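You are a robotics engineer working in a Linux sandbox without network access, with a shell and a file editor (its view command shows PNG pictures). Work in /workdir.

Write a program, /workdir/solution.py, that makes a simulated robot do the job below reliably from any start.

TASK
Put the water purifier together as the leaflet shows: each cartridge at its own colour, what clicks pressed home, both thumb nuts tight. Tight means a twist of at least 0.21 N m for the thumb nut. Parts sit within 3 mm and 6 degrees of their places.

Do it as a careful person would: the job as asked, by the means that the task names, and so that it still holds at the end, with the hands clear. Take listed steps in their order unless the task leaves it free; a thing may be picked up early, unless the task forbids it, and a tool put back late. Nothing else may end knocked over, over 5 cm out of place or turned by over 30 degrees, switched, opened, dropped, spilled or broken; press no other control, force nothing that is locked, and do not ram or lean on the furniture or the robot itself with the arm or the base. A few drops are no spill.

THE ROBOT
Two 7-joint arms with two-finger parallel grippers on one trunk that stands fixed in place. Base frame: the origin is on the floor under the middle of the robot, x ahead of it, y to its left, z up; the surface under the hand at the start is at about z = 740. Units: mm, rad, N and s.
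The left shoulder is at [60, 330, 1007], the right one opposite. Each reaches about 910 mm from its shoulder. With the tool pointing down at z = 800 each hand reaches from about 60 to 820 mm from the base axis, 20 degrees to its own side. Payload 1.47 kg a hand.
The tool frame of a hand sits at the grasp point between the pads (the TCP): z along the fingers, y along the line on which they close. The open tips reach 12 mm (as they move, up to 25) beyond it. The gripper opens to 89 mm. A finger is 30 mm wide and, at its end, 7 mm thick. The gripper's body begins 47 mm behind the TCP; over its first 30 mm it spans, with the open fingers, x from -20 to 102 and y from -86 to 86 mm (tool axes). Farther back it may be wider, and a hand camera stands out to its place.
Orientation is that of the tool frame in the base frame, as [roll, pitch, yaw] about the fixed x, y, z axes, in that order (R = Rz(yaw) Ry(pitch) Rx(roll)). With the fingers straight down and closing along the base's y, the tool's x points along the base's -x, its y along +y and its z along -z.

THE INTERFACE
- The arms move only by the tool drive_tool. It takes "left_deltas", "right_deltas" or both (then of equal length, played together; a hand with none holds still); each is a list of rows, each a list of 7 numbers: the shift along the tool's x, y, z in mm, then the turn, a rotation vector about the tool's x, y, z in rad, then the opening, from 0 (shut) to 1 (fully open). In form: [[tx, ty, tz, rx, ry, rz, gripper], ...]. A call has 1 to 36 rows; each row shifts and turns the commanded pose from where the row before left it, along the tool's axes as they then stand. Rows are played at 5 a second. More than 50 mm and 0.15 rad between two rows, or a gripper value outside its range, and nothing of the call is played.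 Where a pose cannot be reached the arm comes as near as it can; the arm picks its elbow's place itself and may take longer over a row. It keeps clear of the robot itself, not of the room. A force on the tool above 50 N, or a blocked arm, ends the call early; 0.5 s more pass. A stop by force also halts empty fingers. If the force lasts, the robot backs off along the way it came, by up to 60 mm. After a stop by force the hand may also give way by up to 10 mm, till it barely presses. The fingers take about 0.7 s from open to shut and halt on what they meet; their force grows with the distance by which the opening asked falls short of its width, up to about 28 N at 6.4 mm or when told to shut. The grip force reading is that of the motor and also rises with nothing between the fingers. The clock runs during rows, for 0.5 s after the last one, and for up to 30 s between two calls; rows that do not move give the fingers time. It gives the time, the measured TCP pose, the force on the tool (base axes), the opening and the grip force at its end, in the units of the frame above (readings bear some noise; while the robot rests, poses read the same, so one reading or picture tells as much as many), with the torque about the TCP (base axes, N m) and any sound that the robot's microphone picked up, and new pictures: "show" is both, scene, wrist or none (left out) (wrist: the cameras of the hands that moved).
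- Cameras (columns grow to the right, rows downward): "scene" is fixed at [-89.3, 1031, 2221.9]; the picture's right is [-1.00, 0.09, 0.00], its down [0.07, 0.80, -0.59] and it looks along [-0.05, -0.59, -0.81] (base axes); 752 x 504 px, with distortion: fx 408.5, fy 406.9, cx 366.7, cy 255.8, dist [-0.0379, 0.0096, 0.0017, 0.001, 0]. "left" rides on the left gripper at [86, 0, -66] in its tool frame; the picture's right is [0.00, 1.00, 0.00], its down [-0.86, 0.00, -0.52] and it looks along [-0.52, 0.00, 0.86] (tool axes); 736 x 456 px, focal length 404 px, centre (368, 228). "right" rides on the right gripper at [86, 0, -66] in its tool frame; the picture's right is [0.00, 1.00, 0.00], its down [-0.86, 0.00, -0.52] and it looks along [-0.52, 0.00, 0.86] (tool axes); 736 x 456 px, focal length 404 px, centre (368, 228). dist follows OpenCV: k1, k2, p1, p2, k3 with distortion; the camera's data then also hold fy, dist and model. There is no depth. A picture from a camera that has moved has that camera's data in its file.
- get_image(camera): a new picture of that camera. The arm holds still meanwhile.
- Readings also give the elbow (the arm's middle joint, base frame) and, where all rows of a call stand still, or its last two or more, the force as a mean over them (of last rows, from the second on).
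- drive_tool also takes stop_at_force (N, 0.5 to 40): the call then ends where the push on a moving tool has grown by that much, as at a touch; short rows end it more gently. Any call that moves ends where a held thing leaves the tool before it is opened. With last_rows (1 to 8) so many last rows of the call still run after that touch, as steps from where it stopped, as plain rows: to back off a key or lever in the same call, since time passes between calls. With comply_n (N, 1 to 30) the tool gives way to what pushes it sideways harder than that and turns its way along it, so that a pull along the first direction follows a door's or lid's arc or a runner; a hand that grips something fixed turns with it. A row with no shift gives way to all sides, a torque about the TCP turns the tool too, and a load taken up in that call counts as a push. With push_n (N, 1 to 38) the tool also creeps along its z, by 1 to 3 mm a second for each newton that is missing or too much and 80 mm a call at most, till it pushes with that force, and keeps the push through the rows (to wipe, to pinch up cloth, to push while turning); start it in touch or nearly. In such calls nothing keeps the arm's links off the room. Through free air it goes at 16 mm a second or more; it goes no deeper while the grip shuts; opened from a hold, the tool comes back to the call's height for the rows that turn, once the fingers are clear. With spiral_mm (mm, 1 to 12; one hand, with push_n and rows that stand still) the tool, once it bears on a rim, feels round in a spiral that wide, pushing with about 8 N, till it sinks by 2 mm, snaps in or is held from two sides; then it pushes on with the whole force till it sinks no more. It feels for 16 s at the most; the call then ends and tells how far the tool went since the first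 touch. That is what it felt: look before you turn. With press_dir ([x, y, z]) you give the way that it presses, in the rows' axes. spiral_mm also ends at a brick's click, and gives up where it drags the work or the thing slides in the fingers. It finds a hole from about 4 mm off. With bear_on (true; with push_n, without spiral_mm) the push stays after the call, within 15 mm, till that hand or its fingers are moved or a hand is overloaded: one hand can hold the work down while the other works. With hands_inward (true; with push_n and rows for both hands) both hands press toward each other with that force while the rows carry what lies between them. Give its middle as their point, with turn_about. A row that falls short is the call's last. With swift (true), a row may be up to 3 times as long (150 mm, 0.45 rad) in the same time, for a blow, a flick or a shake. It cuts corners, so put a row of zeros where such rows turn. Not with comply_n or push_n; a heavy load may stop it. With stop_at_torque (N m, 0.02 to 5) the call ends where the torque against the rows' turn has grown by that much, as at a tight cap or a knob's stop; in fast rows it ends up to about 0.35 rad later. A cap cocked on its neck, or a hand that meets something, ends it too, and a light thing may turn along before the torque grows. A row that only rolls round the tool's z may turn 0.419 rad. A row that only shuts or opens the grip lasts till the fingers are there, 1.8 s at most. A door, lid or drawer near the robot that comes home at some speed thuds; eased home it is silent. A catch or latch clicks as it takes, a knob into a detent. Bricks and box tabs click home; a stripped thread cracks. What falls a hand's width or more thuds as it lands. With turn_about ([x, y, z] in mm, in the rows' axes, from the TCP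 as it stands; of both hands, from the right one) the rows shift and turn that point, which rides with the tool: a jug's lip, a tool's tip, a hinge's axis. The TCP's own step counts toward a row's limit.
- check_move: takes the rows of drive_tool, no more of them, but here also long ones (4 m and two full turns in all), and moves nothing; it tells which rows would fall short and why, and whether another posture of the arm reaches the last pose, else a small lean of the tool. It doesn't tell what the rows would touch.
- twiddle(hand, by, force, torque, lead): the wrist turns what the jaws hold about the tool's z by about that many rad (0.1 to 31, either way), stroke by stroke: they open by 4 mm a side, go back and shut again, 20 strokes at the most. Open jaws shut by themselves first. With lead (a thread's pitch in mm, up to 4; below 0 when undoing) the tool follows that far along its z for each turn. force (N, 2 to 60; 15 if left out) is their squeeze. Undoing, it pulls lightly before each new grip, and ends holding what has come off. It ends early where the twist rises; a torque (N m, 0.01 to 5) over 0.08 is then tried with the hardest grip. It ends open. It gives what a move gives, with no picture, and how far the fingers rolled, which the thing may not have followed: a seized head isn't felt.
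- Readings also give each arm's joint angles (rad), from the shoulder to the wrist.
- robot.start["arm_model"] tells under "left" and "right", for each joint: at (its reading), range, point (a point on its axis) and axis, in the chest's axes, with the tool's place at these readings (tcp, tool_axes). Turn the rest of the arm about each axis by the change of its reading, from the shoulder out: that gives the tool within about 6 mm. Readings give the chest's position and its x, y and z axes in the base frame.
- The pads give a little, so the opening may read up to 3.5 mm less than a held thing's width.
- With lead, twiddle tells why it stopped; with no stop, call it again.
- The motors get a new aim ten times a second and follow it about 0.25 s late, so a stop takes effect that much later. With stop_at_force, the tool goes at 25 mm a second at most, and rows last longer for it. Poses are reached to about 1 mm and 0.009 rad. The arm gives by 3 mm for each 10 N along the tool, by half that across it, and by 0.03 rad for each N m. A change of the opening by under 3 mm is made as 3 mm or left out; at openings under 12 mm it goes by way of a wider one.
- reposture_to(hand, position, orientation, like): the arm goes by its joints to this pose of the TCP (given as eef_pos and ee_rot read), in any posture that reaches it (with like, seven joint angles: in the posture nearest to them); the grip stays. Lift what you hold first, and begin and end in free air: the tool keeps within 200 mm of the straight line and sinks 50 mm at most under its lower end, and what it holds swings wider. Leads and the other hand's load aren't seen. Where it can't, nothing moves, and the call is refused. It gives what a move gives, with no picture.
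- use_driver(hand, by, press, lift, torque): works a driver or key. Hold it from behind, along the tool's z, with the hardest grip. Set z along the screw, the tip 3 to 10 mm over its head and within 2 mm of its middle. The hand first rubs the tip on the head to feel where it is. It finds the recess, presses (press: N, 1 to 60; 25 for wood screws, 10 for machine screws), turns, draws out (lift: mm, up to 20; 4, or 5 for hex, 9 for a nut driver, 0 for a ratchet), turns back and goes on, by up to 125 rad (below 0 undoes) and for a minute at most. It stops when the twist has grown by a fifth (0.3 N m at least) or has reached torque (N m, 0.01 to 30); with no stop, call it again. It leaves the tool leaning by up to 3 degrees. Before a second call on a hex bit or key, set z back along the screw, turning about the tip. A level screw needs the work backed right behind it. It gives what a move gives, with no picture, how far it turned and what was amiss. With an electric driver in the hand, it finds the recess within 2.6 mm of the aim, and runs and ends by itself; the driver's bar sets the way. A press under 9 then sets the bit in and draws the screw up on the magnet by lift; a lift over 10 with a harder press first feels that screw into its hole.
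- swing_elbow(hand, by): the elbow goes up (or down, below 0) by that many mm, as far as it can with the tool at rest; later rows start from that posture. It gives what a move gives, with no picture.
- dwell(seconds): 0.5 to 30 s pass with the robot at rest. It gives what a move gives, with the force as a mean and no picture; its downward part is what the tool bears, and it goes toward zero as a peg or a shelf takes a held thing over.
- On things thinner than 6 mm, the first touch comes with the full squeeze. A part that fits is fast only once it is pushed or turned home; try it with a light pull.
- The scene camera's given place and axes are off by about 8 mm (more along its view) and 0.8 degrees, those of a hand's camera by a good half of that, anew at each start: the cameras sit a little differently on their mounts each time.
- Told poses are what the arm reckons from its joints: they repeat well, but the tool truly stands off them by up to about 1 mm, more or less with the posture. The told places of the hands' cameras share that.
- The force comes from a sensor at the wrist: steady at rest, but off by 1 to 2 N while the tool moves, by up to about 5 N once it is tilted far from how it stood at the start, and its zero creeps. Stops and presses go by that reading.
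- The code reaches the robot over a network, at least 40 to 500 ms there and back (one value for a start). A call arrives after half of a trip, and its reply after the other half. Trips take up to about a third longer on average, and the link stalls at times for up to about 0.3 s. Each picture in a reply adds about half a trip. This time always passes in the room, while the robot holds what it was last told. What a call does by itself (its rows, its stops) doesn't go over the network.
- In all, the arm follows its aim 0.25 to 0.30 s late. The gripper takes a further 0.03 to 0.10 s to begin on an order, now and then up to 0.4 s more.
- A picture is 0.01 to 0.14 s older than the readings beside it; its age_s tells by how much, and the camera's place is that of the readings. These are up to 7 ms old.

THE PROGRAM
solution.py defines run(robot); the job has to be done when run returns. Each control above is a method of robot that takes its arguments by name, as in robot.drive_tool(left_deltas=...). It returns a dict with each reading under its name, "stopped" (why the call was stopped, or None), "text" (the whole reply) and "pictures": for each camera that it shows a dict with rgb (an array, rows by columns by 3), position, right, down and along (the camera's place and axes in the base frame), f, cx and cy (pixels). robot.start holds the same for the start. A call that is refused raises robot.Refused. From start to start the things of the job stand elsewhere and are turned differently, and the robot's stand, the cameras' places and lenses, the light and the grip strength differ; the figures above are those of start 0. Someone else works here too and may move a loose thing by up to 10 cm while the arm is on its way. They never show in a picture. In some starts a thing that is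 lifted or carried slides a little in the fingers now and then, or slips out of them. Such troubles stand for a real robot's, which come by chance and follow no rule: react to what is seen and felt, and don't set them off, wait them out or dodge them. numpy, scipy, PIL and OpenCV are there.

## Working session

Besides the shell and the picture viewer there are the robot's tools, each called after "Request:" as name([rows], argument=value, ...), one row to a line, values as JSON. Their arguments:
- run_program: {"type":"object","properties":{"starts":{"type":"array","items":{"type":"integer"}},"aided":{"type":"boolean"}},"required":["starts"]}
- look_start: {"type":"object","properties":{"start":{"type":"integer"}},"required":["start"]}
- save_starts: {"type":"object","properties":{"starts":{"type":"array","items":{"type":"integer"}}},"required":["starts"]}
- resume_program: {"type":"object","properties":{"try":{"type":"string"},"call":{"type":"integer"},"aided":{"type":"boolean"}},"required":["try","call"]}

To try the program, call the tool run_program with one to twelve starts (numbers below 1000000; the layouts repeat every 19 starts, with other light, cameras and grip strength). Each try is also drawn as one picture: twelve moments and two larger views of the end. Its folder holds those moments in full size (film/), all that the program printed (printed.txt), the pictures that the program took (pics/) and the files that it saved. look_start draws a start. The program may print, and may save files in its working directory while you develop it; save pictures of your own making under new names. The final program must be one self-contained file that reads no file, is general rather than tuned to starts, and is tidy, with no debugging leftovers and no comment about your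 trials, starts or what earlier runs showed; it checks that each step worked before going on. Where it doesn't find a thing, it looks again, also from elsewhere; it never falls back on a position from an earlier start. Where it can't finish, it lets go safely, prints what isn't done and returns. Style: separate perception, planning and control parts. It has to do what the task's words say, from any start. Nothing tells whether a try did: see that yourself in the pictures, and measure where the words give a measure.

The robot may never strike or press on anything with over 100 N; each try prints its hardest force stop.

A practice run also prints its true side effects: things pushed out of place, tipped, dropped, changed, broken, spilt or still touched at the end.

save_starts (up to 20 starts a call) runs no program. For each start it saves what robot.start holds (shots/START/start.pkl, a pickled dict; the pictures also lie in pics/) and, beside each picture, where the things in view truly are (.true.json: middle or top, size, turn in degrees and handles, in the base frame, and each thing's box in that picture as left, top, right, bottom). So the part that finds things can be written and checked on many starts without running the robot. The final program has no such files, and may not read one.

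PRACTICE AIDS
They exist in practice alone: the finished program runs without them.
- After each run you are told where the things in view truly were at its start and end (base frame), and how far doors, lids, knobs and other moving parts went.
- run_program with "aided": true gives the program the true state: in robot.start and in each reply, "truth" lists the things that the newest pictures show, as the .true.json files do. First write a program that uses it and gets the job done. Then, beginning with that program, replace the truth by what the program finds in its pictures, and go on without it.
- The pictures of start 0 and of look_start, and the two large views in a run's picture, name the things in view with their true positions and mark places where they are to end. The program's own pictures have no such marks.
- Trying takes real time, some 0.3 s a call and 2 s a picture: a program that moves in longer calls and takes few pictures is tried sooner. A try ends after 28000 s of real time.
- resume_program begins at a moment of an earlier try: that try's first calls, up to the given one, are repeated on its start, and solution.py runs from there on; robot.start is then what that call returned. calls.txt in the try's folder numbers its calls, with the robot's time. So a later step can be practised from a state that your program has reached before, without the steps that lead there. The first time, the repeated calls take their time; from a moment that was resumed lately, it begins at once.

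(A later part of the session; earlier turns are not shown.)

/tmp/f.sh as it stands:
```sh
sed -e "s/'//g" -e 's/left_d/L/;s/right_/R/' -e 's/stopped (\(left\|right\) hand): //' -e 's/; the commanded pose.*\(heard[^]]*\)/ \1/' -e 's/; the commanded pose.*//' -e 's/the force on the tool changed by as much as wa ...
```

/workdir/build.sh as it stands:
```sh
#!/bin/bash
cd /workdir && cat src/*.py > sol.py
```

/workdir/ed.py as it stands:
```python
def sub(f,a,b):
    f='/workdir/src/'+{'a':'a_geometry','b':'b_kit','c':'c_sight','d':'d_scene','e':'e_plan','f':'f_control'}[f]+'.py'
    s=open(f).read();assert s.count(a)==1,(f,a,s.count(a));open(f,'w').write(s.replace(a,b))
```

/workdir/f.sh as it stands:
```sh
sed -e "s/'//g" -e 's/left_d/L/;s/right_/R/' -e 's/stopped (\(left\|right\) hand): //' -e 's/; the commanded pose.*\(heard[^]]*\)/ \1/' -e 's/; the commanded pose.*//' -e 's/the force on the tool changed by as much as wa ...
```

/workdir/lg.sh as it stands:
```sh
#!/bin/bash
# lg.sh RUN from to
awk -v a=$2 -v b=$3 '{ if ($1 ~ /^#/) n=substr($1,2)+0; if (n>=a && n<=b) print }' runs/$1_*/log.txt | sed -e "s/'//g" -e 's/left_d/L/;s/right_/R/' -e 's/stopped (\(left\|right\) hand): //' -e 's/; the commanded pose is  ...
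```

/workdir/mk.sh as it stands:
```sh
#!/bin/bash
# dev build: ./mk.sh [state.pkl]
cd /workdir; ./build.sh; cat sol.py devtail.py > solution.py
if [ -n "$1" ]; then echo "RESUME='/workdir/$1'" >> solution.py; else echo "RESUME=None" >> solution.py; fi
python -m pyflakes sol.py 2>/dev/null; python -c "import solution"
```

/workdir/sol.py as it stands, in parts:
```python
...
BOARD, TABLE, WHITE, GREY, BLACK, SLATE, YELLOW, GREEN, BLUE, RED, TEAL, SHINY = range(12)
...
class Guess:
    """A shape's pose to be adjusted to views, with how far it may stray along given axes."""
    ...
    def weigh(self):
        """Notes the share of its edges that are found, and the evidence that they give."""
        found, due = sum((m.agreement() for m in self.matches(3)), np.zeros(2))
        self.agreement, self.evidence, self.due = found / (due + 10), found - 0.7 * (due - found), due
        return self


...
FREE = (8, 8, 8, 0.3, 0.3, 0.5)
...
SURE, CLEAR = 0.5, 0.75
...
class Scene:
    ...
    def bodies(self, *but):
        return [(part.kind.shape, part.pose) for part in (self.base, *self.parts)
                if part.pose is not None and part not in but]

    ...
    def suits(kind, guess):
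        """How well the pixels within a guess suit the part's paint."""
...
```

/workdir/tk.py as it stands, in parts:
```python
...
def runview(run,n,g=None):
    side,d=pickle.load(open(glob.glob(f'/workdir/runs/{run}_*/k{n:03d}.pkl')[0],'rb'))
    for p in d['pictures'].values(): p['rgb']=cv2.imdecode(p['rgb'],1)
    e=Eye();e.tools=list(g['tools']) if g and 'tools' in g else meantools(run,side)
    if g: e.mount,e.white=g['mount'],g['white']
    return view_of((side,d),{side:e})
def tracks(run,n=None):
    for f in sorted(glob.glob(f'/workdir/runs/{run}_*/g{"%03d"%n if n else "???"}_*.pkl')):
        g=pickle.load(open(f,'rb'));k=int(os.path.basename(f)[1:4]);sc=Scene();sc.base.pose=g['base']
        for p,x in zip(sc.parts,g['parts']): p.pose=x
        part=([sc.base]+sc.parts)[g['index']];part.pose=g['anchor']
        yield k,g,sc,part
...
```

```bash
cd /workdir; ls runs | tail -5; ls runs/026_*/ | head -80; cat tk.py t10.py t12.py t11.py; grep -n "^MOVE\|^Mishap\|^CHECK\|^TIGHT" runs/026_*/log.txt | bash f.sh 130
```

```text
022_start25
023_start25
024_start25
025_start25
026_start25
calls.txt
film
film.png
g205_bar.pkl
g209_bar.pkl
g213_bar.pkl
g213_base.pkl
g215_bar.pkl
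g215_base.pkl
g221_bar.pkl
g221_base.pkl
g226_thum.pkl
g230_thum.pkl
g233_base.pkl
g233_thum.pkl
g239_base.pkl
g239_thum.pkl
g243_base.pkl
g243_thum.pkl
g282_thum.pkl
g286_thum.pkl
g298_thum.pkl
g302_thum.pkl
g306_base.pkl
g306_thum.pkl
g312_base.pkl
g312_thum.pkl
g323_thum.pkl
g327_thum.pkl
g351_thum.pkl
g361_thum.pkl
g388_thum.pkl
g403_thum.pkl
g415_thum.pkl
g433_thum.pkl
g465_thum.pkl
g471_thum.pkl
g475_thum.pkl
g504_thum.pkl
g509_thum.pkl
g514_thum.pkl
g540_thum.pkl
g561_thum.pkl
g583_thum.pkl
g591_thum.pkl
g596_thum.pkl
g607_thum.pkl
g618_thum.pkl
g641_thum.pkl
k205.pkl
k209.pkl
k213.pkl
k215.pkl
k221.pkl
k226.pkl
k230.pkl
k233.pkl
k239.pkl
k243.pkl
k282.pkl
k286.pkl
k293.pkl
k295.pkl
k298.pkl
k302.pkl
k306.pkl
k312.pkl
k316.pkl
k318.pkl
k320.pkl
k323.pkl
k327.pkl
k330.pkl
k332.pkl
k336.pkl
k338.pkl
k340.pkl
k342.pkl
k344.pkl
k346.pkl
from dv import *
import os
import functools
@functools.lru_cache(None)
def _mt(run,side):
    e=Eye()
    for f in sorted(glob.glob(f'/workdir/runs/{run}_*/k*.pkl'))[:40]:
        s,d=pickle.load(open(f,'rb'))
        if s==side:
            p=d['pictures'][s];e.steady(frame(p['position'],Rotation.from_matrix(np.stack([p['right'],p['down'],p['along']],1)).as_matrix()),tool_of(d,s))
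    return e.tools
def meantools(run,side): return list(_mt(run,side))
def runview(run,n,g=None):
    side,d=pickle.load(open(glob.glob(f'/workdir/runs/{run}_*/k{n:03d}.pkl')[0],'rb'))
    for p in d['pictures'].values(): p['rgb']=cv2.imdecode(p['rgb'],1)
    e=Eye();e.tools=list(g['tools']) if g and 'tools' in g else meantools(run,side)
    if g: e.mount,e.white=g['mount'],g['white']
    return view_of((side,d),{side:e})
def tracks(run,n=None):
    for f in sorted(glob.glob(f'/workdir/runs/{run}_*/g{"%03d"%n if n else "???"}_*.pkl')):
        g=pickle.load(open(f,'rb'));k=int(os.path.basename(f)[1:4]);sc=Scene();sc.base.pose=g['base']
        for p,x in zip(sc.parts,g['parts']): p.pose=x
        part=([sc.base]+sc.parts)[g['index']];part.pose=g['anchor']
        yield k,g,sc,part
if __name__=='__main__':
    run=sys.argv[1];ims=[];pal='p' in sys.argv;z=float(os.environ.get('Z',1))
    for n in [int(a) for a in sys.argv[2:] if a.isdigit()]:
        G=[];v=None
        for k,g,sc,part in tracks(run,n):
            v=runview(run,n,g);G.append(Guess(part.kind.shape,g['pose'],[v],sc.bodies(part),FREE))
        v=v or runview(run,n)
        im=draw(v,G,z=2,reach=3);im=cv2.resize(im,None,fx=z/2,fy=z/2,interpolation=cv2.INTER_AREA);cv2.putText(im,str(n),(5,20),0,.7,(255,255,0),2);ims.append(im)
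        if pal: ims.append(cv2.resize(PAL[v.paints],im.shape[1::-1]))
    sheet(ims,2 if z>.75 else 3)
from tk import *
ims=[]
run=sys.argv[1]
for k in map(int,sys.argv[2:]):
    for _,g,sc,part in tracks(run,k):
        if part is sc.base: continue
        v=runview(run,k,g)
        for pose in (g['anchor'],g['pose']):
            G=Guess(part.kind.shape,pose,[v],sc.bodies(part),FREE).weigh();print(k,G.agreement,G.evidence,G.due)
            ims.append(draw(v,[G],z=3,reach=3,box=520))
sheet(ims,2 if len(ims)<5 else 4,1 if len(ims)<5 else .75)
from tk import *
run=sys.argv[1];ims=[]
for k in map(int,sys.argv[2:]):
    for _,g,sc,part in tracks(run,k):
        if part is sc.base: continue
        v=runview(run,k,g);G=Guess(part.kind.shape,g['anchor'],[v],sc.bodies(part),FREE).weigh()
        a=draw(v,[G],z=3,reach=3,box=600,gamma=.55);v.image=PAL[v.paints];ims+=[a,draw(v,[G],z=3,reach=3,box=600)]
sheet(ims,2)
from tk import *
run=sys.argv[1];rng=np.random.default_rng(0)
for k in map(int,sys.argv[2:]):
    for _,g,sc,part in tracks(run,k):
        if part is sc.base: continue
        v=runview(run,k,g);R=[]
        for i in range(30):
            G=Guess(part.kind.shape,part.pose,[v],sc.bodies(part),(2,2,5,.03,.03,.02));G.pose=shifted(G.pose,rng.normal(0,1.5,3));adjust([G],(5,3.5,3,2.5));G.weigh();R.append((G.evidence,G.agreement,G.strayed()))
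        for e,a,s in sorted(R,key=lambda r:-r[0])[::4]: print(k,round(e),round(a,2),s[:3],np.degrees(s[3:5]))
1:MOVE bar left goal cost 1.7+0.1+0.3 lean 14 11 from [755.12 64.48 763.76] to [645.82 64.31 871.71]
40:CHECK bar clicked False fitted True
41:MOVE thumb nut left goal cost 0+0+0.2 lean 0 0 from [539.09 334.83 756.44] to [645.72 204.28 877.05]
72:CHECK thumb nut clicked False fitted True
122:TIGHT True
123:MOVE thumb nut left goal cost 0+0.2+0.7 lean 20 20 from [433.47 230.58 747.41] to [645.77 -75.27 877.3 ]
134:Mishap: stopped in row 5: the held thing left the tool
146:MOVE thumb nut left goal cost 0+0.2+0.7 lean 20 20 from [436.95 231.01 747.45] to [645.77 -75.27 877.3 ]
176:CHECK thumb nut clicked False fitted False
194:MOVE thumb nut right stage cost 0+0.3+8.3 lean 29 32 from [503.03 -7.85 911.08] to [387.45 -60. 754.06]
202:MOVE thumb nut left goal cost 0+0+0.7 lean 6 20 from [555.79 129.59 803.84] to [645.35 -75.63 877.26]
222:Mishap: no way to take the thumb nut
245:Mishap: no way to take the thumb nut
255:MOVE thumb nut left stage cost 0+1.7+8 lean 10 10 from [740.9 25.78 763.78] to [407.45 20. 754.06]
277:MOVE thumb nut right stage cost 0+0.4+8 lean 28 10 from [798.28 -43.01 905.97] to [387.45 -60. 754.06]
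322:Mishap: no way to take the thumb nut
334:MOVE thumb nut left stage cost 0+3.1+10.3 lean 51 32 from [565.02 154.13 767.62] to [387.45 -60. 761.06]
354:Mishap: no way to take the thumb nut
366:MOVE thumb nut left stage cost 0+0.9+8 lean 18 10 from [742.81 -1.48 767.95] to [407.45 20. 754.06]
390:MOVE thumb nut right goal cost 0+0.5+3.1 lean 27 45 from [574.81 130.01 799.27] to [645.35 -75.63 877.26]
413:Mishap: no way to take the thumb nut
426:MOVE thumb nut left stage cost 0+0.7+8 lean 30 0 from [734.05 -6.05 778.75] to [407.45 20. 754.06]
477:Mishap: no way to take the thumb nut
489:MOVE thumb nut left stage cost 1+2.2+8.1 lean 35 20 from [744.56 3.83 763.79] to [407.45 20. 754.06]
500:MOVE thumb nut right goal cost 1.5+2.4+0.3 lean 48 10 from [819.22 34.91 812.49] to [645.35 -75.63 877.26]
512:MOVE thumb nut right stage cost 0+0.7+8.1 lean 38 20 from [818.94 -37.42 852.46] to [407.45 20. 754.06]
557:Mishap: no way to take the thumb nut
569:MOVE thumb nut left stage cost 1+1.9+8.1 lean 35 20 from [745.72 4.3 763.11] to [407.45 20. 754.06]
580:MOVE thumb nut left stage cost 1.5+19.3+10.3 lean 60 32 from [820.99 -58.58 802.64] to [387.45 -60. 761.06]
590:MOVE thumb nut right goal cost 0+0+0.4 lean 5 10 from [ 741.45 -151.51 814.91] to [645.35 -75.63 877.26]
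639:MOVE thumb nut right stage cost 1.5+1.5+12.8 lean 1 20 from [563.27 -61.2 763.58] to [400. 20. 754.79]
650:Mishap: no way to take the thumb nut
673:Mishap: no way to take the thumb nut
687:MOVE thumb nut left stage cost 1.5+0.9+8.1 lean 18 20 from [744.15 21.75 764.86] to [387.45 -60. 754.06]
730:MOVE thumb nut left stage cost 0+1.1+8.9 lean 1 45 from [565.67 -60.69 772.67] to [387.45 -60. 754.06]
740:Mishap: a finger met something on its way to the thumb nut
742:MOVE thumb nut right stage cost 0+1.1+8.9 lean 1 45 from [565.37 -61.03 772.67] to [406.88 17.15 754.06]
754:Mishap: a finger met something on its way to the thumb nut
756:MOVE thumb nut right stage cost 0+1.1+9.1 lean 0 45 from [565.92 -61.84 772.73] to [385.27 -65.27 754.06]
775:MOVE thumb nut right stage cost 1+0.9+8.1 lean 20 20 from [741.37 23.34 763.79] to [407.45 20. 754.06]
798:MOVE thumb nut right stage cost 0+0.4+8 lean 31 10 from [803.05 -47.51 892.61] to [387.45 -60. 754.06]
843:MOVE thumb nut right goal cost 0+2.5+0.3 lean 45 0 from [568.12 -19.29 777.25] to [645.35 -75.63 877.26]
854:Mishap: no way to take the thumb nut
```

```bash
cd /workdir; ./lg.sh 026 306 312 400 | grep -v route | bash f.sh 150; python t12.py 026 312; cat > t15.py <<'E'
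from tk import *
run=sys.argv[1]
for k in map(int,sys.argv[2:]):
    for _,g,sc,part in tracks(run,k):
        if part is sc.base: continue
        v=runview(run,k,g);G=Guess(part.kind.shape,g['pose'],[v],sc.bodies(part),FREE,lenient=True).weigh()
        s=sc.suits(part.kind,G);print(k,G.agreement,len(s),s.mean())
E
python t15.py 026 239 243 282 312
```

```text
 #306 t605 drive {L: 1x[0,0,0,0,0,0,0],show: wrist} -> [645.9,-76.2,941.9] F [1.1,1.2,-0.3] Tz -0.06 w 30
 aim (([0.05,0.23,0.25]),([0. ,0.01,0.26])) [-0.13 0.12 -0.05]
 track thumb nut agree 0.94 due 485 shift [ 0.04 0.03 -0.13] turn [-0.14 -0.78 0.15] at [645.85 -74.96 918.11]
 track base agree 0.96 due 635 shift [-0.11 -0.22 -0.11] turn [ 0.02 -0.01 -0.11] at [609.08 64.49 823.46]
 #307 t606.3 drive {L: 3x[0.9,-0.09,3.31,0,0,-0,0]} -> [644.7,-77.6,931.1] F [0.9,1.1,-0.1] Tz -0.05 w 30
 #308 t608.7 drive {L: 13x[0.65,0.01,1.89,0,0,-0,0],stop_a: 5,comply: 3} -> [645.6,-76.7,916.7] F [1.2,1.5,0.4] Tz -0.05 w 30 q ["stopped in row 9: FO
 #309 t609.9 drive {L: 10x[0.64,0.01,1.85,0,0,0,0],stop_a: 4,comply: 3} -> [645.6,-76.7,916.7] F [1.2,1.1,0.6] Tz -0.05 w 30 q ["stopped in row 3: FOR
 #310 t610.9 drive {L: 1x[0,0,0,0,0,0,0.45]} -> [645.5,-76.6,916.6] F [0.8,1.2,-0.2] Tz -0.04 w 40
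 #311 t612.3 drive {L: 4x[0,0,-12.5,0,0,0,0.45]} -> [645.4,-59.7,963.8] F [1,1.1,0] Tz -0.05 w 40
 #312 t613.1 drive {L: 1x[0,0,0,0,0,0,0.45],show: wrist} -> [645.3,-60.1,963.5] F [1,1.2,0] Tz -0.05 w 40
 aim (([-0.44,0.21,-0.02]),([-0.02,-0.01,0.02])) [ 0.01 -0.09 0.45]
 track base agree 0.95 due 602 shift [-0.31 -0.13 0.1 ] turn [-0.01 0.02 0.1 ] at [608.78 64.35 823.56]
 track thumb nut agree 0.85 due 405 shift [-0.29 0.08 1.25] turn [-1.03 0.1 -0.07] at [645.07 -75.54 892.96]
CHECK thumb nut clicked False fitted False
239 0.9332950793366779 47 0.5021276597646956
243 0.9519096666857005 47 0.8936170212765957
282 0.9225616746960242 43 0.8372093023255814
312 0.8545953520467382 47 0.44255319269413645
```

View /workdir/v/a.png

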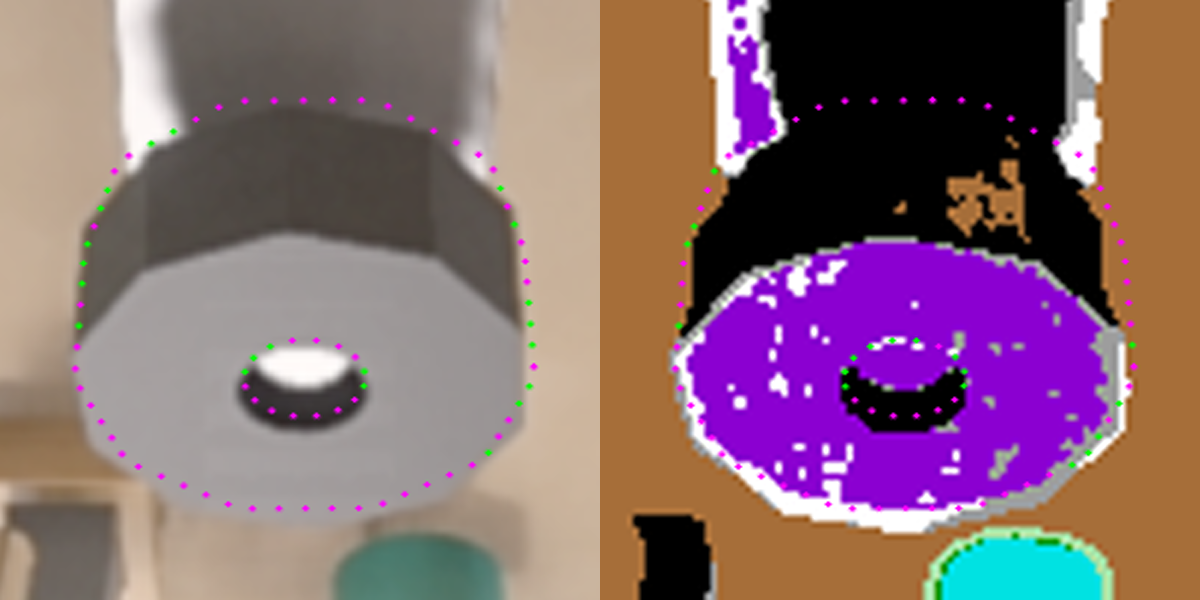

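```bash
cd /workdir; python - <<'E'
from ed import sub
sub('d','''        return guess.agreement > least and self.suits(kind, guess).mean() > (0.3 if kind.paint == SHINY else 0.5)
''','''        """Whether edges and paint bear a guess out. Gloss may hide the paint of a clear one."""
        glossy = kind.paint == SHINY or guess.agreement > CLEAR
        return guess.agreement > least and self.suits(kind, guess).mean() > (0.25 if glossy else 0.5)
''')
E
ls runs/026_*/s*.pkl | head -8; sed -n '280,300p' runs/026_*/calls.txt | cut -c1-100
```

```text
runs/026_start25/s199.pkl
runs/026_start25/s221.pkl
runs/026_start25/s239.pkl
runs/026_start25/s282.pkl
runs/026_start25/s290.pkl
runs/026_start25/s295.pkl
runs/026_start25/s312.pkl
runs/026_start25/s320.pkl
280 557.8 s drive_tool
281 558.8 s drive_tool
282 559.6 s drive_tool
283 562.0 s drive_tool
284 564.9 s reposture_to
285 565.9 s drive_tool
286 566.7 s drive_tool
287 570.0 s drive_tool
288 571.0 s drive_tool
289 572.5 s drive_tool
290 573.6 s drive_tool
291 577.5 s reposture_to
292 579.0 s drive_tool
293 579.8 s drive_tool
294 583.9 s reposture_to
295 585.0 s drive_tool
296 587.6 s drive_tool
297 591.5 s reposture_to
298 592.3 s drive_tool
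299 595.6 s drive_tool
300 596.6 s drive_tool
```

```bash
cd /workdir; ./mk.sh runs/026_start25/s295.pkl; cat runs/026_*/printed.txt | tail -5 | cut -c1-300; ls runs/026_*/ | grep -v "^[gks][0-9]"
```

```text
Mishap: no way to take the thumb nut
Mishap: no way to take the thumb nut
Mishap: a finger met something on its way to the thumb nut
Mishap: a finger met something on its way to the thumb nut
Mishap: no way to take the thumb nut cpu 111
calls.txt
film
film.png
log.txt
pics
printed.txt
solution.py
```

Request:
resume_program(try="026_start25", call=295)

```text
start 25: the program ran to its end; ended at 1840 s after 646 calls; force stops 2, the hardest at 50 N; side effects: none; picture: runs/027_start25/film.png
truly, at the start (base frame, mm): clamp bar middle [755.0, 65.0, 764.0], turned -90.0 degrees; drip grid middle [524.0, -266.0, 759.0], turned 117.0 degrees; sediment cartridge middle [695.0, 385.0, 799.0], turned -90.0 degrees; carbon cartridge middle [605.0, 300.0, 799.0], turned -90.0 degrees; membrane cartridge middle [605.0, 385.0, 799.0], turned -90.0 degrees; mineral cartridge middle [694.0, 273.0, 772.0], turned -27.0 degrees; link piece middle [772.0, -308.0, 759.0], turned 146.0 degrees; link piece middle [712.0, -210.0, 759.0], turned -12.0 degrees; thumb nut middle [434.0, 231.0, 747.0], turned -161.0 degrees; thumb nut middle [539.0, 335.0, 756.0], turned 46.0 degrees; spout middle [605.0, -250.0, 800.0], turned -90.0 degrees; flow knob middle [666.0, -316.0, 760.0], turned -95.0 degrees; purifier base middle [609.0, 65.0, 823.0], turned -90.0 degrees; brown purifier board middle [655.0, 65.0, 751.0], turned -90.0 degrees
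truly, at the end (base frame, mm): clamp bar middle [642.0, 64.0, 874.0], turned -91.0 degrees; drip grid middle [562.0, 23.0, 771.0], turned -91.0 degrees; sediment cartridge middle [644.0, 155.0, 811.0], turned 123.0 degrees; carbon cartridge middle [643.0, 95.0, 811.0], turned 77.0 degrees; membrane cartridge middle [641.0, 35.0, 812.0], turned -28.0 degrees; mineral cartridge middle [639.0, -25.0, 812.0], turned 92.0 degrees; link piece middle [640.0, 5.0, 861.0], turned -93.0 degrees; link piece middle [643.0, 125.0, 861.0], turned 88.0 degrees; thumb nut middle [638.0, -75.0, 885.0], turned -143.0 degrees; thumb nut middle [645.0, 205.0, 885.0], turned 154.0 degrees; spout middle [545.0, 98.0, 788.0], turned -72.0 degrees; flow knob middle [564.0, 157.0, 778.0], turned -18.0 degrees
truly, parts that move: hall end sliding door slides from 660 (shut) to 0 (open) mm: 0 at the start, 0 to 0 on the way, 0 at the end
Mishap: stopped in row 19 (right hand): the force on the tool passed its limit at 50 N (the readings are from after the stop); the
Mishap: stopped in row 23 (left hand): the force on the tool passed its limit at 50 N (the readings are from after the stop); the 
Mishap: the left hand fell short by 10 mm
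Mishap: the left hand fell short by 50 mm
Mishap: the left hand fell short by 33 mm
Mishap: the left hand fell short by 55 mm
Mishap: stopped in row 4 (right hand): the held thing left the tool; the commanded pose is now the measured one
Mishap: the fingers did not close on the spout
Mishap: no way to take the spout
Mishap: the fingers did not close on the spout
Mishap: the fingers did not close on the spout
Mishap: the fingers did not close on the spout cpu 93
```

```bash
cd /workdir; grep "^MOVE\|^Mishap\|^CHECK\|^TIGHT\|find " runs/027_*/log.txt | bash f.sh 130 | head -40
```

```text
MOVE thumb nut left goal cost 0+0.2+0.7 lean 20 20 from [436.95 231.01 747.45] to [645.77 -75.27 877.3 ]
 find thumb nut True [458.93 251.97 747.56] up [ 0. -0. 1.] agree 0.98 cpu 0.2
MOVE thumb nut left goal cost 0+0.2+0.7 lean 20 20 from [458.93 251.97 747.56] to [645.77 -75.27 877.3 ]
CHECK thumb nut clicked False fitted True
TIGHT True
MOVE grid right goal cost 0+0+0.8 lean 10 10 from [ 524.07 -266.64 758.57] to [563.61 20.41 761.3 ]
Mishap: stopped in row 2: the held thing left the tool
 find grid True [ 497.04 -270.61 758.19] up [-0. -0. 1.] agree 0.89 cpu 0.2
MOVE grid right goal cost 0+0+0.8 lean 0 0 from [ 497.04 -270.61 758.19] to [563.61 20.41 761.3 ]
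CHECK grid clicked False fitted True
MOVE knob right goal cost 0+0+1.4 lean 10 10 from [ 666.18 -316.67 759.87] to [565.23 155.36 767.11]
CHECK knob clicked True fitted True
MOVE spout right goal cost 0+0+0 lean 0 0 from [ 605.24 -251.3 801.78] to [562.94 -54.6 761.2 ]
Mishap: stopped in row 19: the force on the tool passed its limit at 50 N (the readings are from after the stop)
 find spout True [380.88 16.24 764.71] up [ 0.01 -0.6 0.8 ] agree 0.64 cpu 0.1
MOVE spout left goal cost 0+0.3+0.1 lean 27 10 from [380.88 16.24 764.71] to [562.97 -54.53 761.62]
Mishap: stopped in row 23: the force on the tool passed its limit at 50 N (the readings are from after the stop)
 find spout False cpu 0.9
 find spout True [530.23 -6.54 780.8 ] up [ 0.83 0.4 -0.38] agree 0.73 cpu 1.6
MOVE spout left stage cost 1+0.3+8 lean 28 10 from [530.23 -6.54 780.8 ] to [433.05 -71.65 748.89]
MOVE spout left stage cost 1+1.4+4.9 lean 48 45 from [380.54 -40.25 748.93] to [367.89 -10.76 739.89]
 find spout True [332.85 -72.44 783.34] up [ 0.86 -0.51 -0.03] agree 0.60 cpu 0.4
MOVE spout left stage cost 1+2.2+4.9 lean 54 45 from [332.85 -72.44 783.34] to [350.76 -27.89 739.89]
 find spout True [375.23 -53.58 747.16] up [ 1. -0.01 -0.06] agree 0.87 cpu 0.1
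MOVE spout right stage cost 1+1.5+4.9 lean 48 45 from [375.23 -53.58 747.16] to [367.89 -10.76 739.89]
 find spout True [344.36 -31.98 768.54] up [0.9 0.44 0.05] agree 0.62 cpu 0.3
MOVE spout left stage cost 2.7+1.1+4.9 lean 45 45 from [344.36 -31.98 768.54] to [392.11 -69.24 739.89]
 find spout True [377.9 -39.93 747.76] up [ 1. 0. -0.03] agree 0.68 cpu 0.6
MOVE spout right stage cost 1+1.3+4.9 lean 47 45 from [377.9 -39.93 747.76] to [367.89 10.76 739.89]
 find spout True [382.95 32.26 783.41] up [-0.23 -0.08 0.97] agree 0.50 cpu 0.2
MOVE spout left goal cost 0+0.1+0 lean 14 0 from [382.95 32.26 783.41] to [562.55 -54.85 760.85]
 find spout True [384.75 50.08 751.28] up [ 1. 0. -0.09] agree 0.80 cpu 0.1
MOVE spout left stage cost 1+1.7+4.9 lean 50 45 from [384.75 50.08 751.28] to [367.89 69.24 739.89]
 find spout True [381.27 33.4 747.68] up [ 1. -0.03 -0.04] agree 0.72 cpu 0.2
MOVE spout left stage cost 1+1.3+4.9 lean 47 45 from [381.27 33.4 747.68] to [367.89 -10.76 739.89]
 find spout True [382.54 34. 747.28] up [ 1. -0.05 -0.03] agree 0.63 cpu 0.3
MOVE spout left stage cost 1+1.3+4.9 lean 47 45 from [382.54 34. 747.28] to [367.89 -10.76 739.89]
 find spout True [382.41 -63.7 747.52] up [ 1. -0.02 -0.02] agree 0.67 cpu 0.1
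MOVE spout right stage cost 1+1.2+4.9 lean 46 45 from [382.41 -63.7 747.52] to [367.89 69.24 739.89]
 find spout True [403.3 28.86 751.32] up [-0.99 -0.17 -0. ] agree 0.53 cpu 0.2
```

View /workdir/runs/027_start25/film.png

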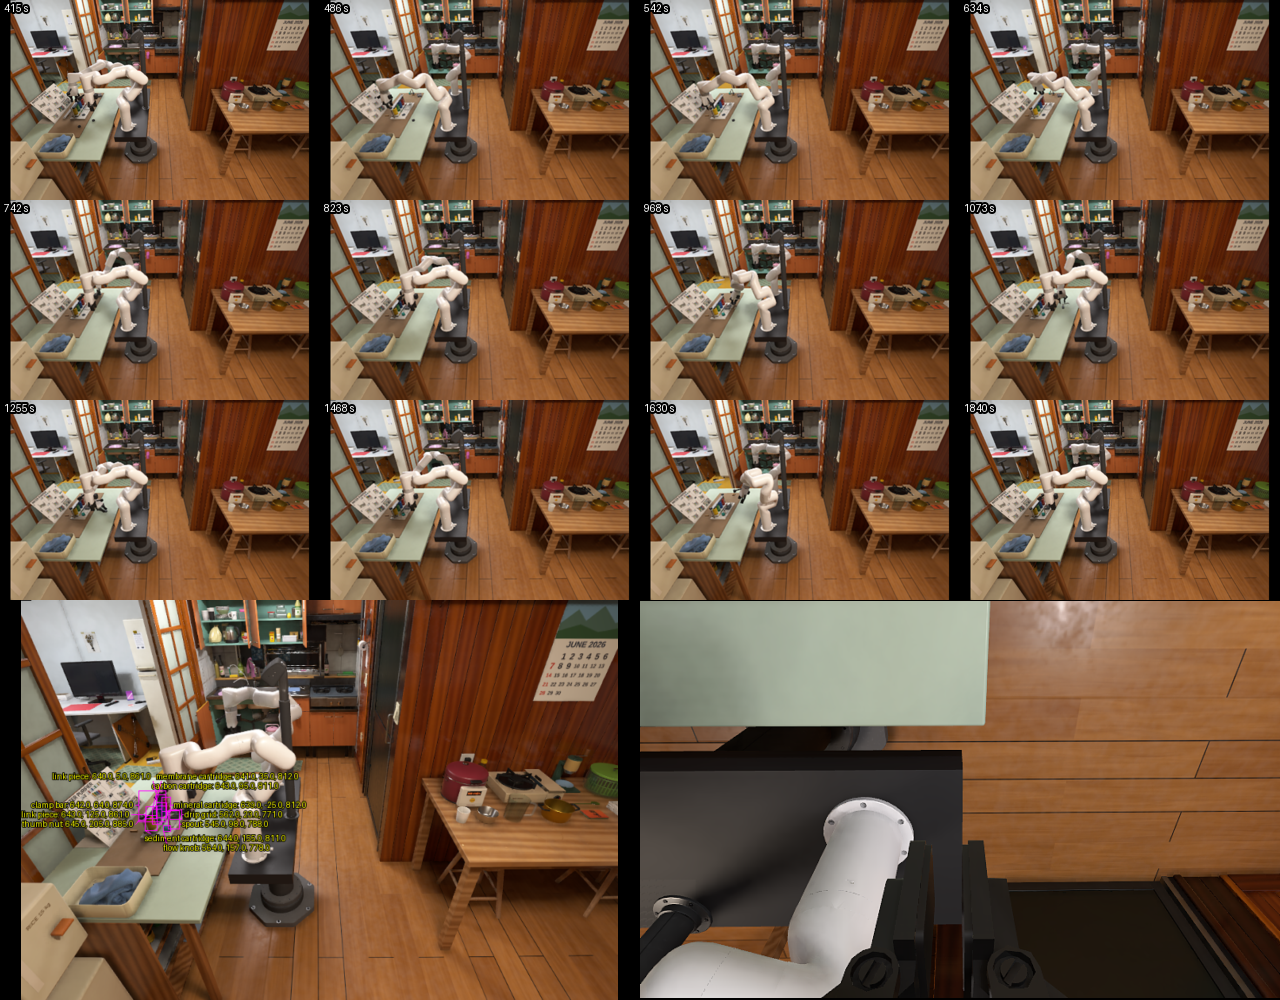

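```bash
cd /workdir; n=$(grep -n "^MOVE grid" runs/027_*/log.txt | tail -1 | cut -d: -f1); m=$(grep -n "^Mishap.*row 19" runs/027_*/log.txt | head -1| cut -d: -f1); sed -n "$n,$((m+8))p" runs/027_*/log.txt | grep -v "route\|aim" | bash f.sh 170
```

```text
MOVE grid right goal cost 0+0+0.8 lean 0 0 from [ 497.04 -270.61 758.19] to [563.61 20.41 761.3 ]
 #378 t758.5 repos {positi: [497.1,-270.76,826.07],like: [0.13,0.13,-0,2.33,0,0.68,-0.35]} -> [497.5,-270.5,826.5] F [0.2,-0.1,0.3] Tz 0 w 88.8 q [0.11,0.13,0.03,2.33,-0,
 #379 t759.3 drive {R: 1x[0,0,0,0,0,0,1],show: wrist} -> [497.4,-270.9,826.5] F [0.4,-0.2,0.2] Tz 0 w 88.8
 track grid agree 0.91 due 2833 shift [-0.13 -0.07 0.87] turn [-0.04 -0.06 -0.15] at [ 496.91 -270.68 759.06]
 #380 t762.6 drive {R: 13x[-0.01,-0,3.78,-0,0,0,1],stop_a: 6} -> [497,-270.8,776.9] F [0.3,0.2,0.2] Tz 0 w 88.8
 #381 t764.2 drive {R: 1x[0,0,0,0,0,0,0]} -> [497,-270.8,777.2] F [0.3,0.4,0.1] Tz 0 w 75.2
 #382 t765.9 drive {R: 5x[0,-0.01,-5,0,0,0,0],stop_a: 7} -> [497.2,-270.7,801.8] F [0.3,0,-0.6] Tz 0 w 75.2
 #383 t766.7 drive {R: 1x[0,0,0,0,0,0,0],show: wrist} -> [497.1,-270.7,801.8] F [0.4,0,-0.8] Tz 0 w 75.2
 track grid agree 0.90 due 3326 shift [-0.17 0.2 0.04] turn [-0.41 0.5 0.35] at [ 497.29 -271.31 783.79]
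 #384 t768.3 drive {R: 2x[-18.67,-6.71,-2.46,0,-0,-0,0]} -> [457.6,-276,806.4] F [0.2,0,-0.6] Tz 0 w 75.2
 #385 t771.5 repos {positi: [530.44,-2.48,839.63],like: [0.62,0.48,-0,1.77,-0.01,0.89,-2.52]} -> [530.4,-2.1,839.7] F [0.3,0,-0.5] Tz 0 w 75.2 q [0.62,0.48,-0,1.77,-0.01,
 #386 t772.7 drive {R: 3x[-10.83,7.76,10.02,0,0,0,0]} -> [563.9,20.5,810.2] F [0.3,0,-0.2] Tz 0 w 75.2
 #387 t773.5 drive {R: 1x[0,0,0,0,0,0,0],show: wrist} -> [563.4,20.2,810] F [0.4,-0.1,-0.3] Tz 0.01 w 75.2
 track grid agree 0.85 due 3404 shift [-0.13 -0.12 -0.1 ] turn [-0.03 -0.01 -0.09] at [564.12 19.52 791.94]
 track base agree 0.90 due 2691 shift [-0.09 -0.2 0.18] turn [ 0.04 -0.1 -0.02] at [607.61 64.77 823.68]
 #388 t775.4 drive {R: 3x[0.08,0.01,3.35,-0,-0,0,0]} -> [563.2,20.1,799.6] F [0.4,0,0] Tz -0.01 w 75.2
 #389 t777.4 drive {R: 7x[0.02,0.02,2,-0,-0,0,0],stop_a: 5,comply: 3} -> [563.5,20,789.3] F [0.2,0,0.7] Tz -0.01 w 75.2 q ["stopped in row 7: FORCE
 #390 t779.7 drive {R: 17x[0.01,0.01,1.92,0,0,0,0],stop_a: 20,comply: 3} -> [563.8,20.4,789.1] F [-0.7,-0.5,1.4] Tz -0.02 w 75.2 q ["stopped in row 9: FORCE
 #391 t780.8 drive {R: 1x[0,0,0,0,0,0,0.96]} -> [563.9,20.4,789.1] F [0.3,0,0.2] Tz 0 w 85.2
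 #392 t782.2 drive {R: 4x[0,0,-12.5,0,0,0,0.96]} -> [563.2,21.2,838.6] F [0.5,-0.2,0.3] Tz 0.01 w 85.2
 #393 t783 drive {R: 1x[0,0,0,0,0,0,0.96],show: wrist} -> [563.4,21.2,838.5] F [0.4,0,0.3] Tz 0.01 w 85.2
 track base agree 0.87 due 3519 shift [ 0.06 0.13 -0.2 ] turn [ 0. -0.04 0.05] at [607.67 64.9 823.47]
 track grid agree 0.91 due 2615 shift [ 0.85 -0.45 0.69] turn [ 0.27 -0.02 0.04] at [564.6 19.92 770.96]
CHECK grid clicked False fitted True
MOVE knob right goal cost 0+0+1.4 lean 10 10 from [ 666.18 -316.67 759.87] to [565.23 155.36 767.11]
 #394 t785.8 drive {R: 1x[0,0,0,0,0,0,0.56]} -> [563.4,21.2,838.5] F [0.5,0,0] Tz 0.01 w 49.2
 #395 t787.9 drive {R: 5x[11.45,-7.81,-21.95,0,-0,-0,0.56]} -> [503.8,-17,946.6] F [0.6,-0.2,-0.2] Tz 0.01 w 49.2
 #396 t790 repos {positi: [612.28,-298.53,897.91],like: [0.11,0.33,0.01,1.83,-0.21,0.98,-1.53]} -> [612.8,-298.9,898] F [0.3,0.5,-0.2] Tz -0.01 w 49.2 q [0.12,0.34,0,1.82
 #397 t791.6 drive {R: 5x[-1.57,9.87,14.28,0,0,0,0.56]} -> [664.9,-309,828.8] F [0.1,0.1,-0.1] Tz -0.01 w 49.2
 #398 t792.4 drive {R: 1x[0,0,0,0,0,0,0.56],show: wrist} -> [665,-308.7,829.2] F [0.2,0.2,0.2] Tz -0.01 w 49.2
 track knob agree 0.95 due 282 shift [0.48 0.21 0.02] turn [ 0.02 0.33 -0.05] at [ 666.66 -316.45 759.89]
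 #399 t795.7 drive {R: 13x[0,0.07,3.84,0,0,-0,0.56],stop_a: 6} -> [668,-316.9,780.9] F [0.3,0.3,0.1] Tz -0.01 w 49.2
 #400 t797.3 drive {R: 1x[0,0,0,0,0,0,0]} -> [668.1,-316.7,781] F [0.2,0.2,0.2] Tz -0.01 w 31.6
 #401 t799 drive {R: 5x[-0.86,-0.03,-4.93,0,0,0,0],stop_a: 7} -> [667.4,-316.8,805.5] F [0.3,0.1,-0.1] Tz -0.01 w 31.6
 #402 t799.8 drive {R: 1x[0,0,0,0,0,0,0],show: wrist} -> [667.6,-316.9,805.7] F [0.4,0.2,-0.3] Tz -0.01 w 31.6
 track knob agree 0.96 due 253 shift [ 0.43 0.05 -0.26] turn [ 0.13 -0.01 -0.06] at [ 667.59 -316.29 784.98]
 #403 t801.8 drive {R: 4x[-4.81,-0.3,-29.47,-0,0,-0,0]} -> [665.7,-316,924.2] F [0.3,0.3,-0.2] Tz -0.01 w 31.6
 #404 t804.3 repos {positi: [566.15,155.26,985.05],like: [0.8,0.8,0,0.86,-0.13,1.36,-2.3]} -> [567.6,154.3,984.8] F [0.2,0,-0.1] Tz 0 w 31.6 q [0.8,0.81,0,0.85,-0.13,1.36
 #405 t807.3 drive {R: 8x[3.49,-0.05,19.69,0,0,0,0]} -> [566,156,824.8] F [0.5,0,-0.1] Tz -0.01 w 31.6
 #406 t808.1 drive {R: 1x[0,0,0,0,0,0,0],show: wrist} -> [566.2,155.9,824.7] F [0.4,0.1,0] Tz -0.01 w 31.6
 track knob agree 0.87 due 254 shift [ 0.2 -0.03 -0.15] turn [-0.01 -0.2 -0.04] at [564.91 155.32 804.12]
 track base agree 0.80 due 1926 shift [-0.12 -0.28 0. ] turn [ 0.07 0.02 -0.04] at [607.55 64.62 823.47]
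 #407 t809.6 drive {R: 2x[0.75,-0.11,4.94,-0,0,0,0]} -> [566,154.9,815] F [0.7,0.3,0] Tz -0.01 w 31.6
 #408 t812.4 drive {R: 10x[0.32,-0.01,1.87,0,0,0,0],stop_a: 5,comply: 3} -> [566.2,155.9,800.1] F [0.1,0.2,1] Tz 0 w 31.6 q ["stopped in row 10: FORCE
 #409 t816.5 drive {R: 24x[0.33,-0,1.89,0,0,0,0],stop_a: 30,comply: 3} -> [565.7,155.5,797.6] F [0.4,0.7,0.2] Tz -0.01 w 31.6 q [heard: snap,"stopped in row 18: FORCE
 #410 t817.5 drive {R: 1x[0,0,0,0,0,0,0.47]} -> [565.7,155.4,797.5] F [0.2,0,0.3] Tz -0.01 w 41.2
 #411 t818.9 drive {R: 4x[0,0,-12.5,0,0,0,0.47]} -> [556,155.4,846] F [0.6,0.3,-0.4] Tz -0.03 w 41.2
 #412 t819.8 drive {R: 1x[0,0,0,0,0,0,0.47],show: wrist} -> [556.4,155.4,846.4] F [0.4,0.1,0.2] Tz -0.01 w 41.2
 track base agree 0.86 due 2239 shift [0.32 0.21 0.09] turn [-0.03 0.05 -0.02] at [607.87 64.83 823.57]
 track knob agree 0.97 due 285 shift [-0.58 0.04 -0.03] turn [-0.12 0.66 0.02] at [564.88 155.41 778.29]
CHECK knob clicked True fitted True
MOVE spout right goal cost 0+0+0 lean 0 0 from [ 605.24 -251.3 801.78] to [562.94 -54.6 761.2 ]
 #413 t821.4 drive {R: 1x[0,0,0,0,0,0,0.31]} -> [556.4,155.4,846.5] F [0.6,0.1,-0.1] Tz -0.01 w 27.2
 #414 t823.2 drive {R: 4x[8.65,-8.55,-19.29,-0,0,-0,0.31]} -> [508.1,120.9,915.4] F [0.5,0.3,0] Tz -0.01 w 27.2
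 #415 t824.8 repos {positi: [564.67,-283.46,928.55],like: [0.09,0.16,0,1.96,-0,1.02,-1.46]} -> [564.8,-284.1,928.8] F [0.4,0.3,0.4] Tz 0 w 27.2 q [0.08,0.16,0.01,1.96,0,1
 #416 t826.1 drive {R: 3x[1.41,13.26,10.03,0,0,0,0.31]} -> [604.6,-279.9,899.1] F [0.2,0.3,0.4] Tz 0 w 27.2
 #417 t826.9 drive {R: 1x[0,0,0,0,0,0,0.31],show: wrist} -> [604.8,-280.1,898.9] F [0.1,0.2,0.1] Tz 0 w 27.2
 track spout agree 0.78 due 562 shift [ 1.01 -1.97 -0.11] turn [ 0.23 -0.27 0.74] at [ 606.25 -253.27 801.67]
 #418 t828 drive {R: 1x[-2.33,1,5.23,-0,0,-0.01,0.31]} -> [606,-282.1,893.6] F [0.7,0.2,0.2] Tz 0 w 27.2
 #419 t831 drive {R: 12x[0,0,3.75,-0,0,0,0.31],stop_a: 6} -> [605.9,-282.1,847.6] F [0.4,0.1,0.2] Tz -0.01 w 27.2
 #420 t832.2 drive {R: 1x[0,0,0,0,0,0,0]} -> [605.8,-282.2,847.6] F [0.4,0,0.2] Tz -0.01 w 10
 #421 t833.8 drive {R: 5x[0.01,0.04,-5,0,0,0,0],stop_a: 7} -> [606.4,-282.2,873.2] F [0.4,0.2,-0.8] Tz 0 w 10
 #422 t834.6 drive {R: 1x[0,0,0,0,0,0,0],show: wrist} -> [606.3,-282.2,872.7] F [0.4,0.4,-0.8] Tz 0 w 10
 track spout agree 0.95 due 602 shift [ 0.57 -0.34 2.38] turn [ 0.75 1.21 -0.9 ] at [ 606.36 -253.05 824.38]
 #423 t835.7 drive {R: 1x[0.43,0.86,-24.77,0,-0,0,0]} -> [606.4,-282,898] F [0,-0.1,-0.4] Tz 0 w 10
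 #424 t837.8 repos {positi: [562.22,-51.33,916.25],like: [0.52,0.39,-0.01,1.68,-0.02,1.07,-1.02]} -> [562.7,-52.2,916] F [0.7,-0.2,-0.5] Tz -0.01 w 10 q [0.5,0.39,0.01,1.
 #425 t839.7 drive {R: 2x[0.26,-0.17,12.5,0,0,0,0]} -> [562.2,-51.2,891.5] F [0.7,-0.2,-0.4] Tz 0 w 10
 #426 t840.5 drive {R: 1x[0,0,0,0,0,0,0],show: wrist} -> [562.2,-51,891.3] F [0.6,0.1,-0.4] Tz 0 w 10
 track spout agree 0.94 due 598 shift [0.04 0.06 2.31] turn [-0.51 -2.64 0.36] at [563.36 -22.96 840.14]
 track base agree 0.96 due 1501 shift [-0.09 0.27 0.25] turn [-0.05 0.01 0.02] at [607.78 65.11 823.81]
 #427 t841.6 drive {R: 1x[-1.97,0.48,2.75,0.01,0.05,-0.01,0]} -> [562.7,-53.1,888.9] F [0.4,0.3,-0.4] Tz -0.01 w 10
 #428 t842.4 drive {R: 1x[0,0,0,0,0,0,0],show: wrist} -> [562.7,-53.1,889] F [0.4,0.3,-0.3] Tz -0.01 w 10
 track spout agree 0.94 due 590 shift [-0.5 -0.03 1.75] turn [ 0.01 -1.03 -0.15] at [564.13 -23.67 837.23]
 track base agree 0.92 due 1629 shift [-0.22 -0.45 -0.17] turn [-0.02 0.02 0.05] at [607.56 64.66 823.64]
 #429 t843.4 drive {R: 1x[-0.92,-0.14,-1.12,0,0.02,0,0]} -> [563.4,-54.1,889.9] F [0.5,0,-0.5] Tz -0.01 w 10
 #430 t844.2 drive {R: 1x[0,0,0,0,0,0,0],show: wrist} -> [563.4,-54.1,889.7] F [0.4,0,-0.7] Tz -0.01 w 10
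 track spout agree 0.96 due 586 shift [-0.2 -0.02 0.7 ] turn [ 0. -0.53 -0.12] at [563.86 -23.46 837.91]
 track base agree 0.94 due 1555 shift [0.26 0.35 0.2 ] turn [-0. -0.03 -0.03] at [607.82 65.01 823.84]
 #431 t845.3 drive {R: 2x[-0.09,0.05,2.7,-0,0,0,0]} -> [563.3,-54.1,884.2] F [0.5,-0.2,-0.2] Tz 0 w 10
 #432 t848.2 drive {R: 11x[-0.1,-0.01,1.91,0,0,0,0],stop_a: 5,comply: 3} -> [562.7,-54.2,863.2] F [0.5,-1.1,-0.4] Tz 0.01 w 10
 #433 t851.7 drive {R: 21x[-0.1,-0.01,1.99,0,0,0,0],stop_a: 30,comply: 3} -> [563.8,-52.3,859.4] F [-1.6,-1.5,3.5] Tz 0.01 w 10 q ["stopped in row 15: FORCE
 #434 t856 drive {R: 22x[-0.13,0,1.97,0,0,0,0],stop_a: 34,comply: 3} -> [563.2,-51.3,846.7] F [-0.2,-0.8,2.4] Tz 0 w 10 q [stops so far: 1,the hardest at 50 N,stopped in 
Mishap: stopped in row 19: the force on the tool passed its limit at 50 N (the readings are from after the stop)
 #435 t857.6 drive {R: 5x[0.43,0.01,-4.98,0,0,0,0],stop_a: 12} -> [563.2,-51.6,870.4] F [0.4,0.1,-0.6] Tz 0 w 10 q [stops so far: 1,the hardest at 50 N]
 #436 t858.8 drive {R: 2x[2.04,0.49,-24.65,-0,0,-0,0]} -> [564.4,-52.6,919.3] F [0.5,0.3,-0.7] Tz 0 w 10 q [stops so far: 1,the hardest at 50 N]
 #437 t863.7 repos {positi: [380.34,71.44,894.52],like: [0.91,0.25,0,1.93,-0.03,1,2.51]} -> [380.7,71.8,894.3] F [0.1,0.2,-0.4] Tz 0 w 10 q [0.93,0.25,-0.02,1.93,-0.03,1,
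 #438 t864.7 drive {R: 2x[-0.65,-0.05,12.48,0,0,0,0]} -> [380.4,71.3,869.9] F [0.3,0,-0.6] Tz -0.01 w 10 q [stops so far: 1,the hardest at 50 N]
 #439 t868.8 drive {R: 36x[-0.15,-0,2.98,0,-0,-0,0],stop_a: 5} -> [380.9,72,824.8] F [0.4,0,0.3] Tz -0.01 w 10 q [stops so far: 1,the hardest at 50 N,"stopped in row 18: 
 #440 t869.8 drive {R: 1x[0,0,0,0,0,0,0.22]} -> [380.9,72,824.7] F [0.4,0.3,0.2] Tz -0.01 w 20 q [stops so far: 1,the hardest at 50 N]
 #441 t871.2 drive {R: 4x[-0,0,-12.5,0,0,0,0.22]} -> [380.1,74.9,875.1] F [0.2,0.5,-0.1] Tz 0 w 20 q [stops so far: 1,the hardest at 50 N]
```

```bash
cd /workdir; python tk.py 027 417 422 426 430; grep "#43[34] " runs/027_*/log.txt | cut -c150-700; grep -l -i "spout" runs/00*/solution.py runs/01*/solution.py | head; ls runs
```

```text
Tz 0.01 w 10.0 q  ["stopped in row 15 (right hand): the force on the tool changed by as much as was asked; the commanded pose now lies on the row's line, as far along as the tool got"]
z 0.0 w 10.0 q  ['stops so far: 1, the hardest at 50 N', 'stopped in row 19 (right hand): the force on the tool passed its limit at 50 N (the readings are from after the stop); the commanded pose is now the measured one']
runs/017_start6/solution.py
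runs/018_start6/solution.py
002_start1
003_start0
004_start0
005_start0
006_start9
007_start9
008_start6
008_start9
009_start6
011_start6
012_start6
013_start6
014_start6
015_start6
016_start6
017_start6
018_start6
019_start19
019_start20
019_start21
019_start22
019_start23
019_start24
019_start25
019_start26
019_start27
019_start28
019_start29
019_start30
020_start19
020_start24
020_start27
020_start31
020_start32
020_start33
020_start34
020_start35
020_start36
020_start37
021_start25
022_start25
023_start25
024_start25
025_start25
026_start25
027_start25
```

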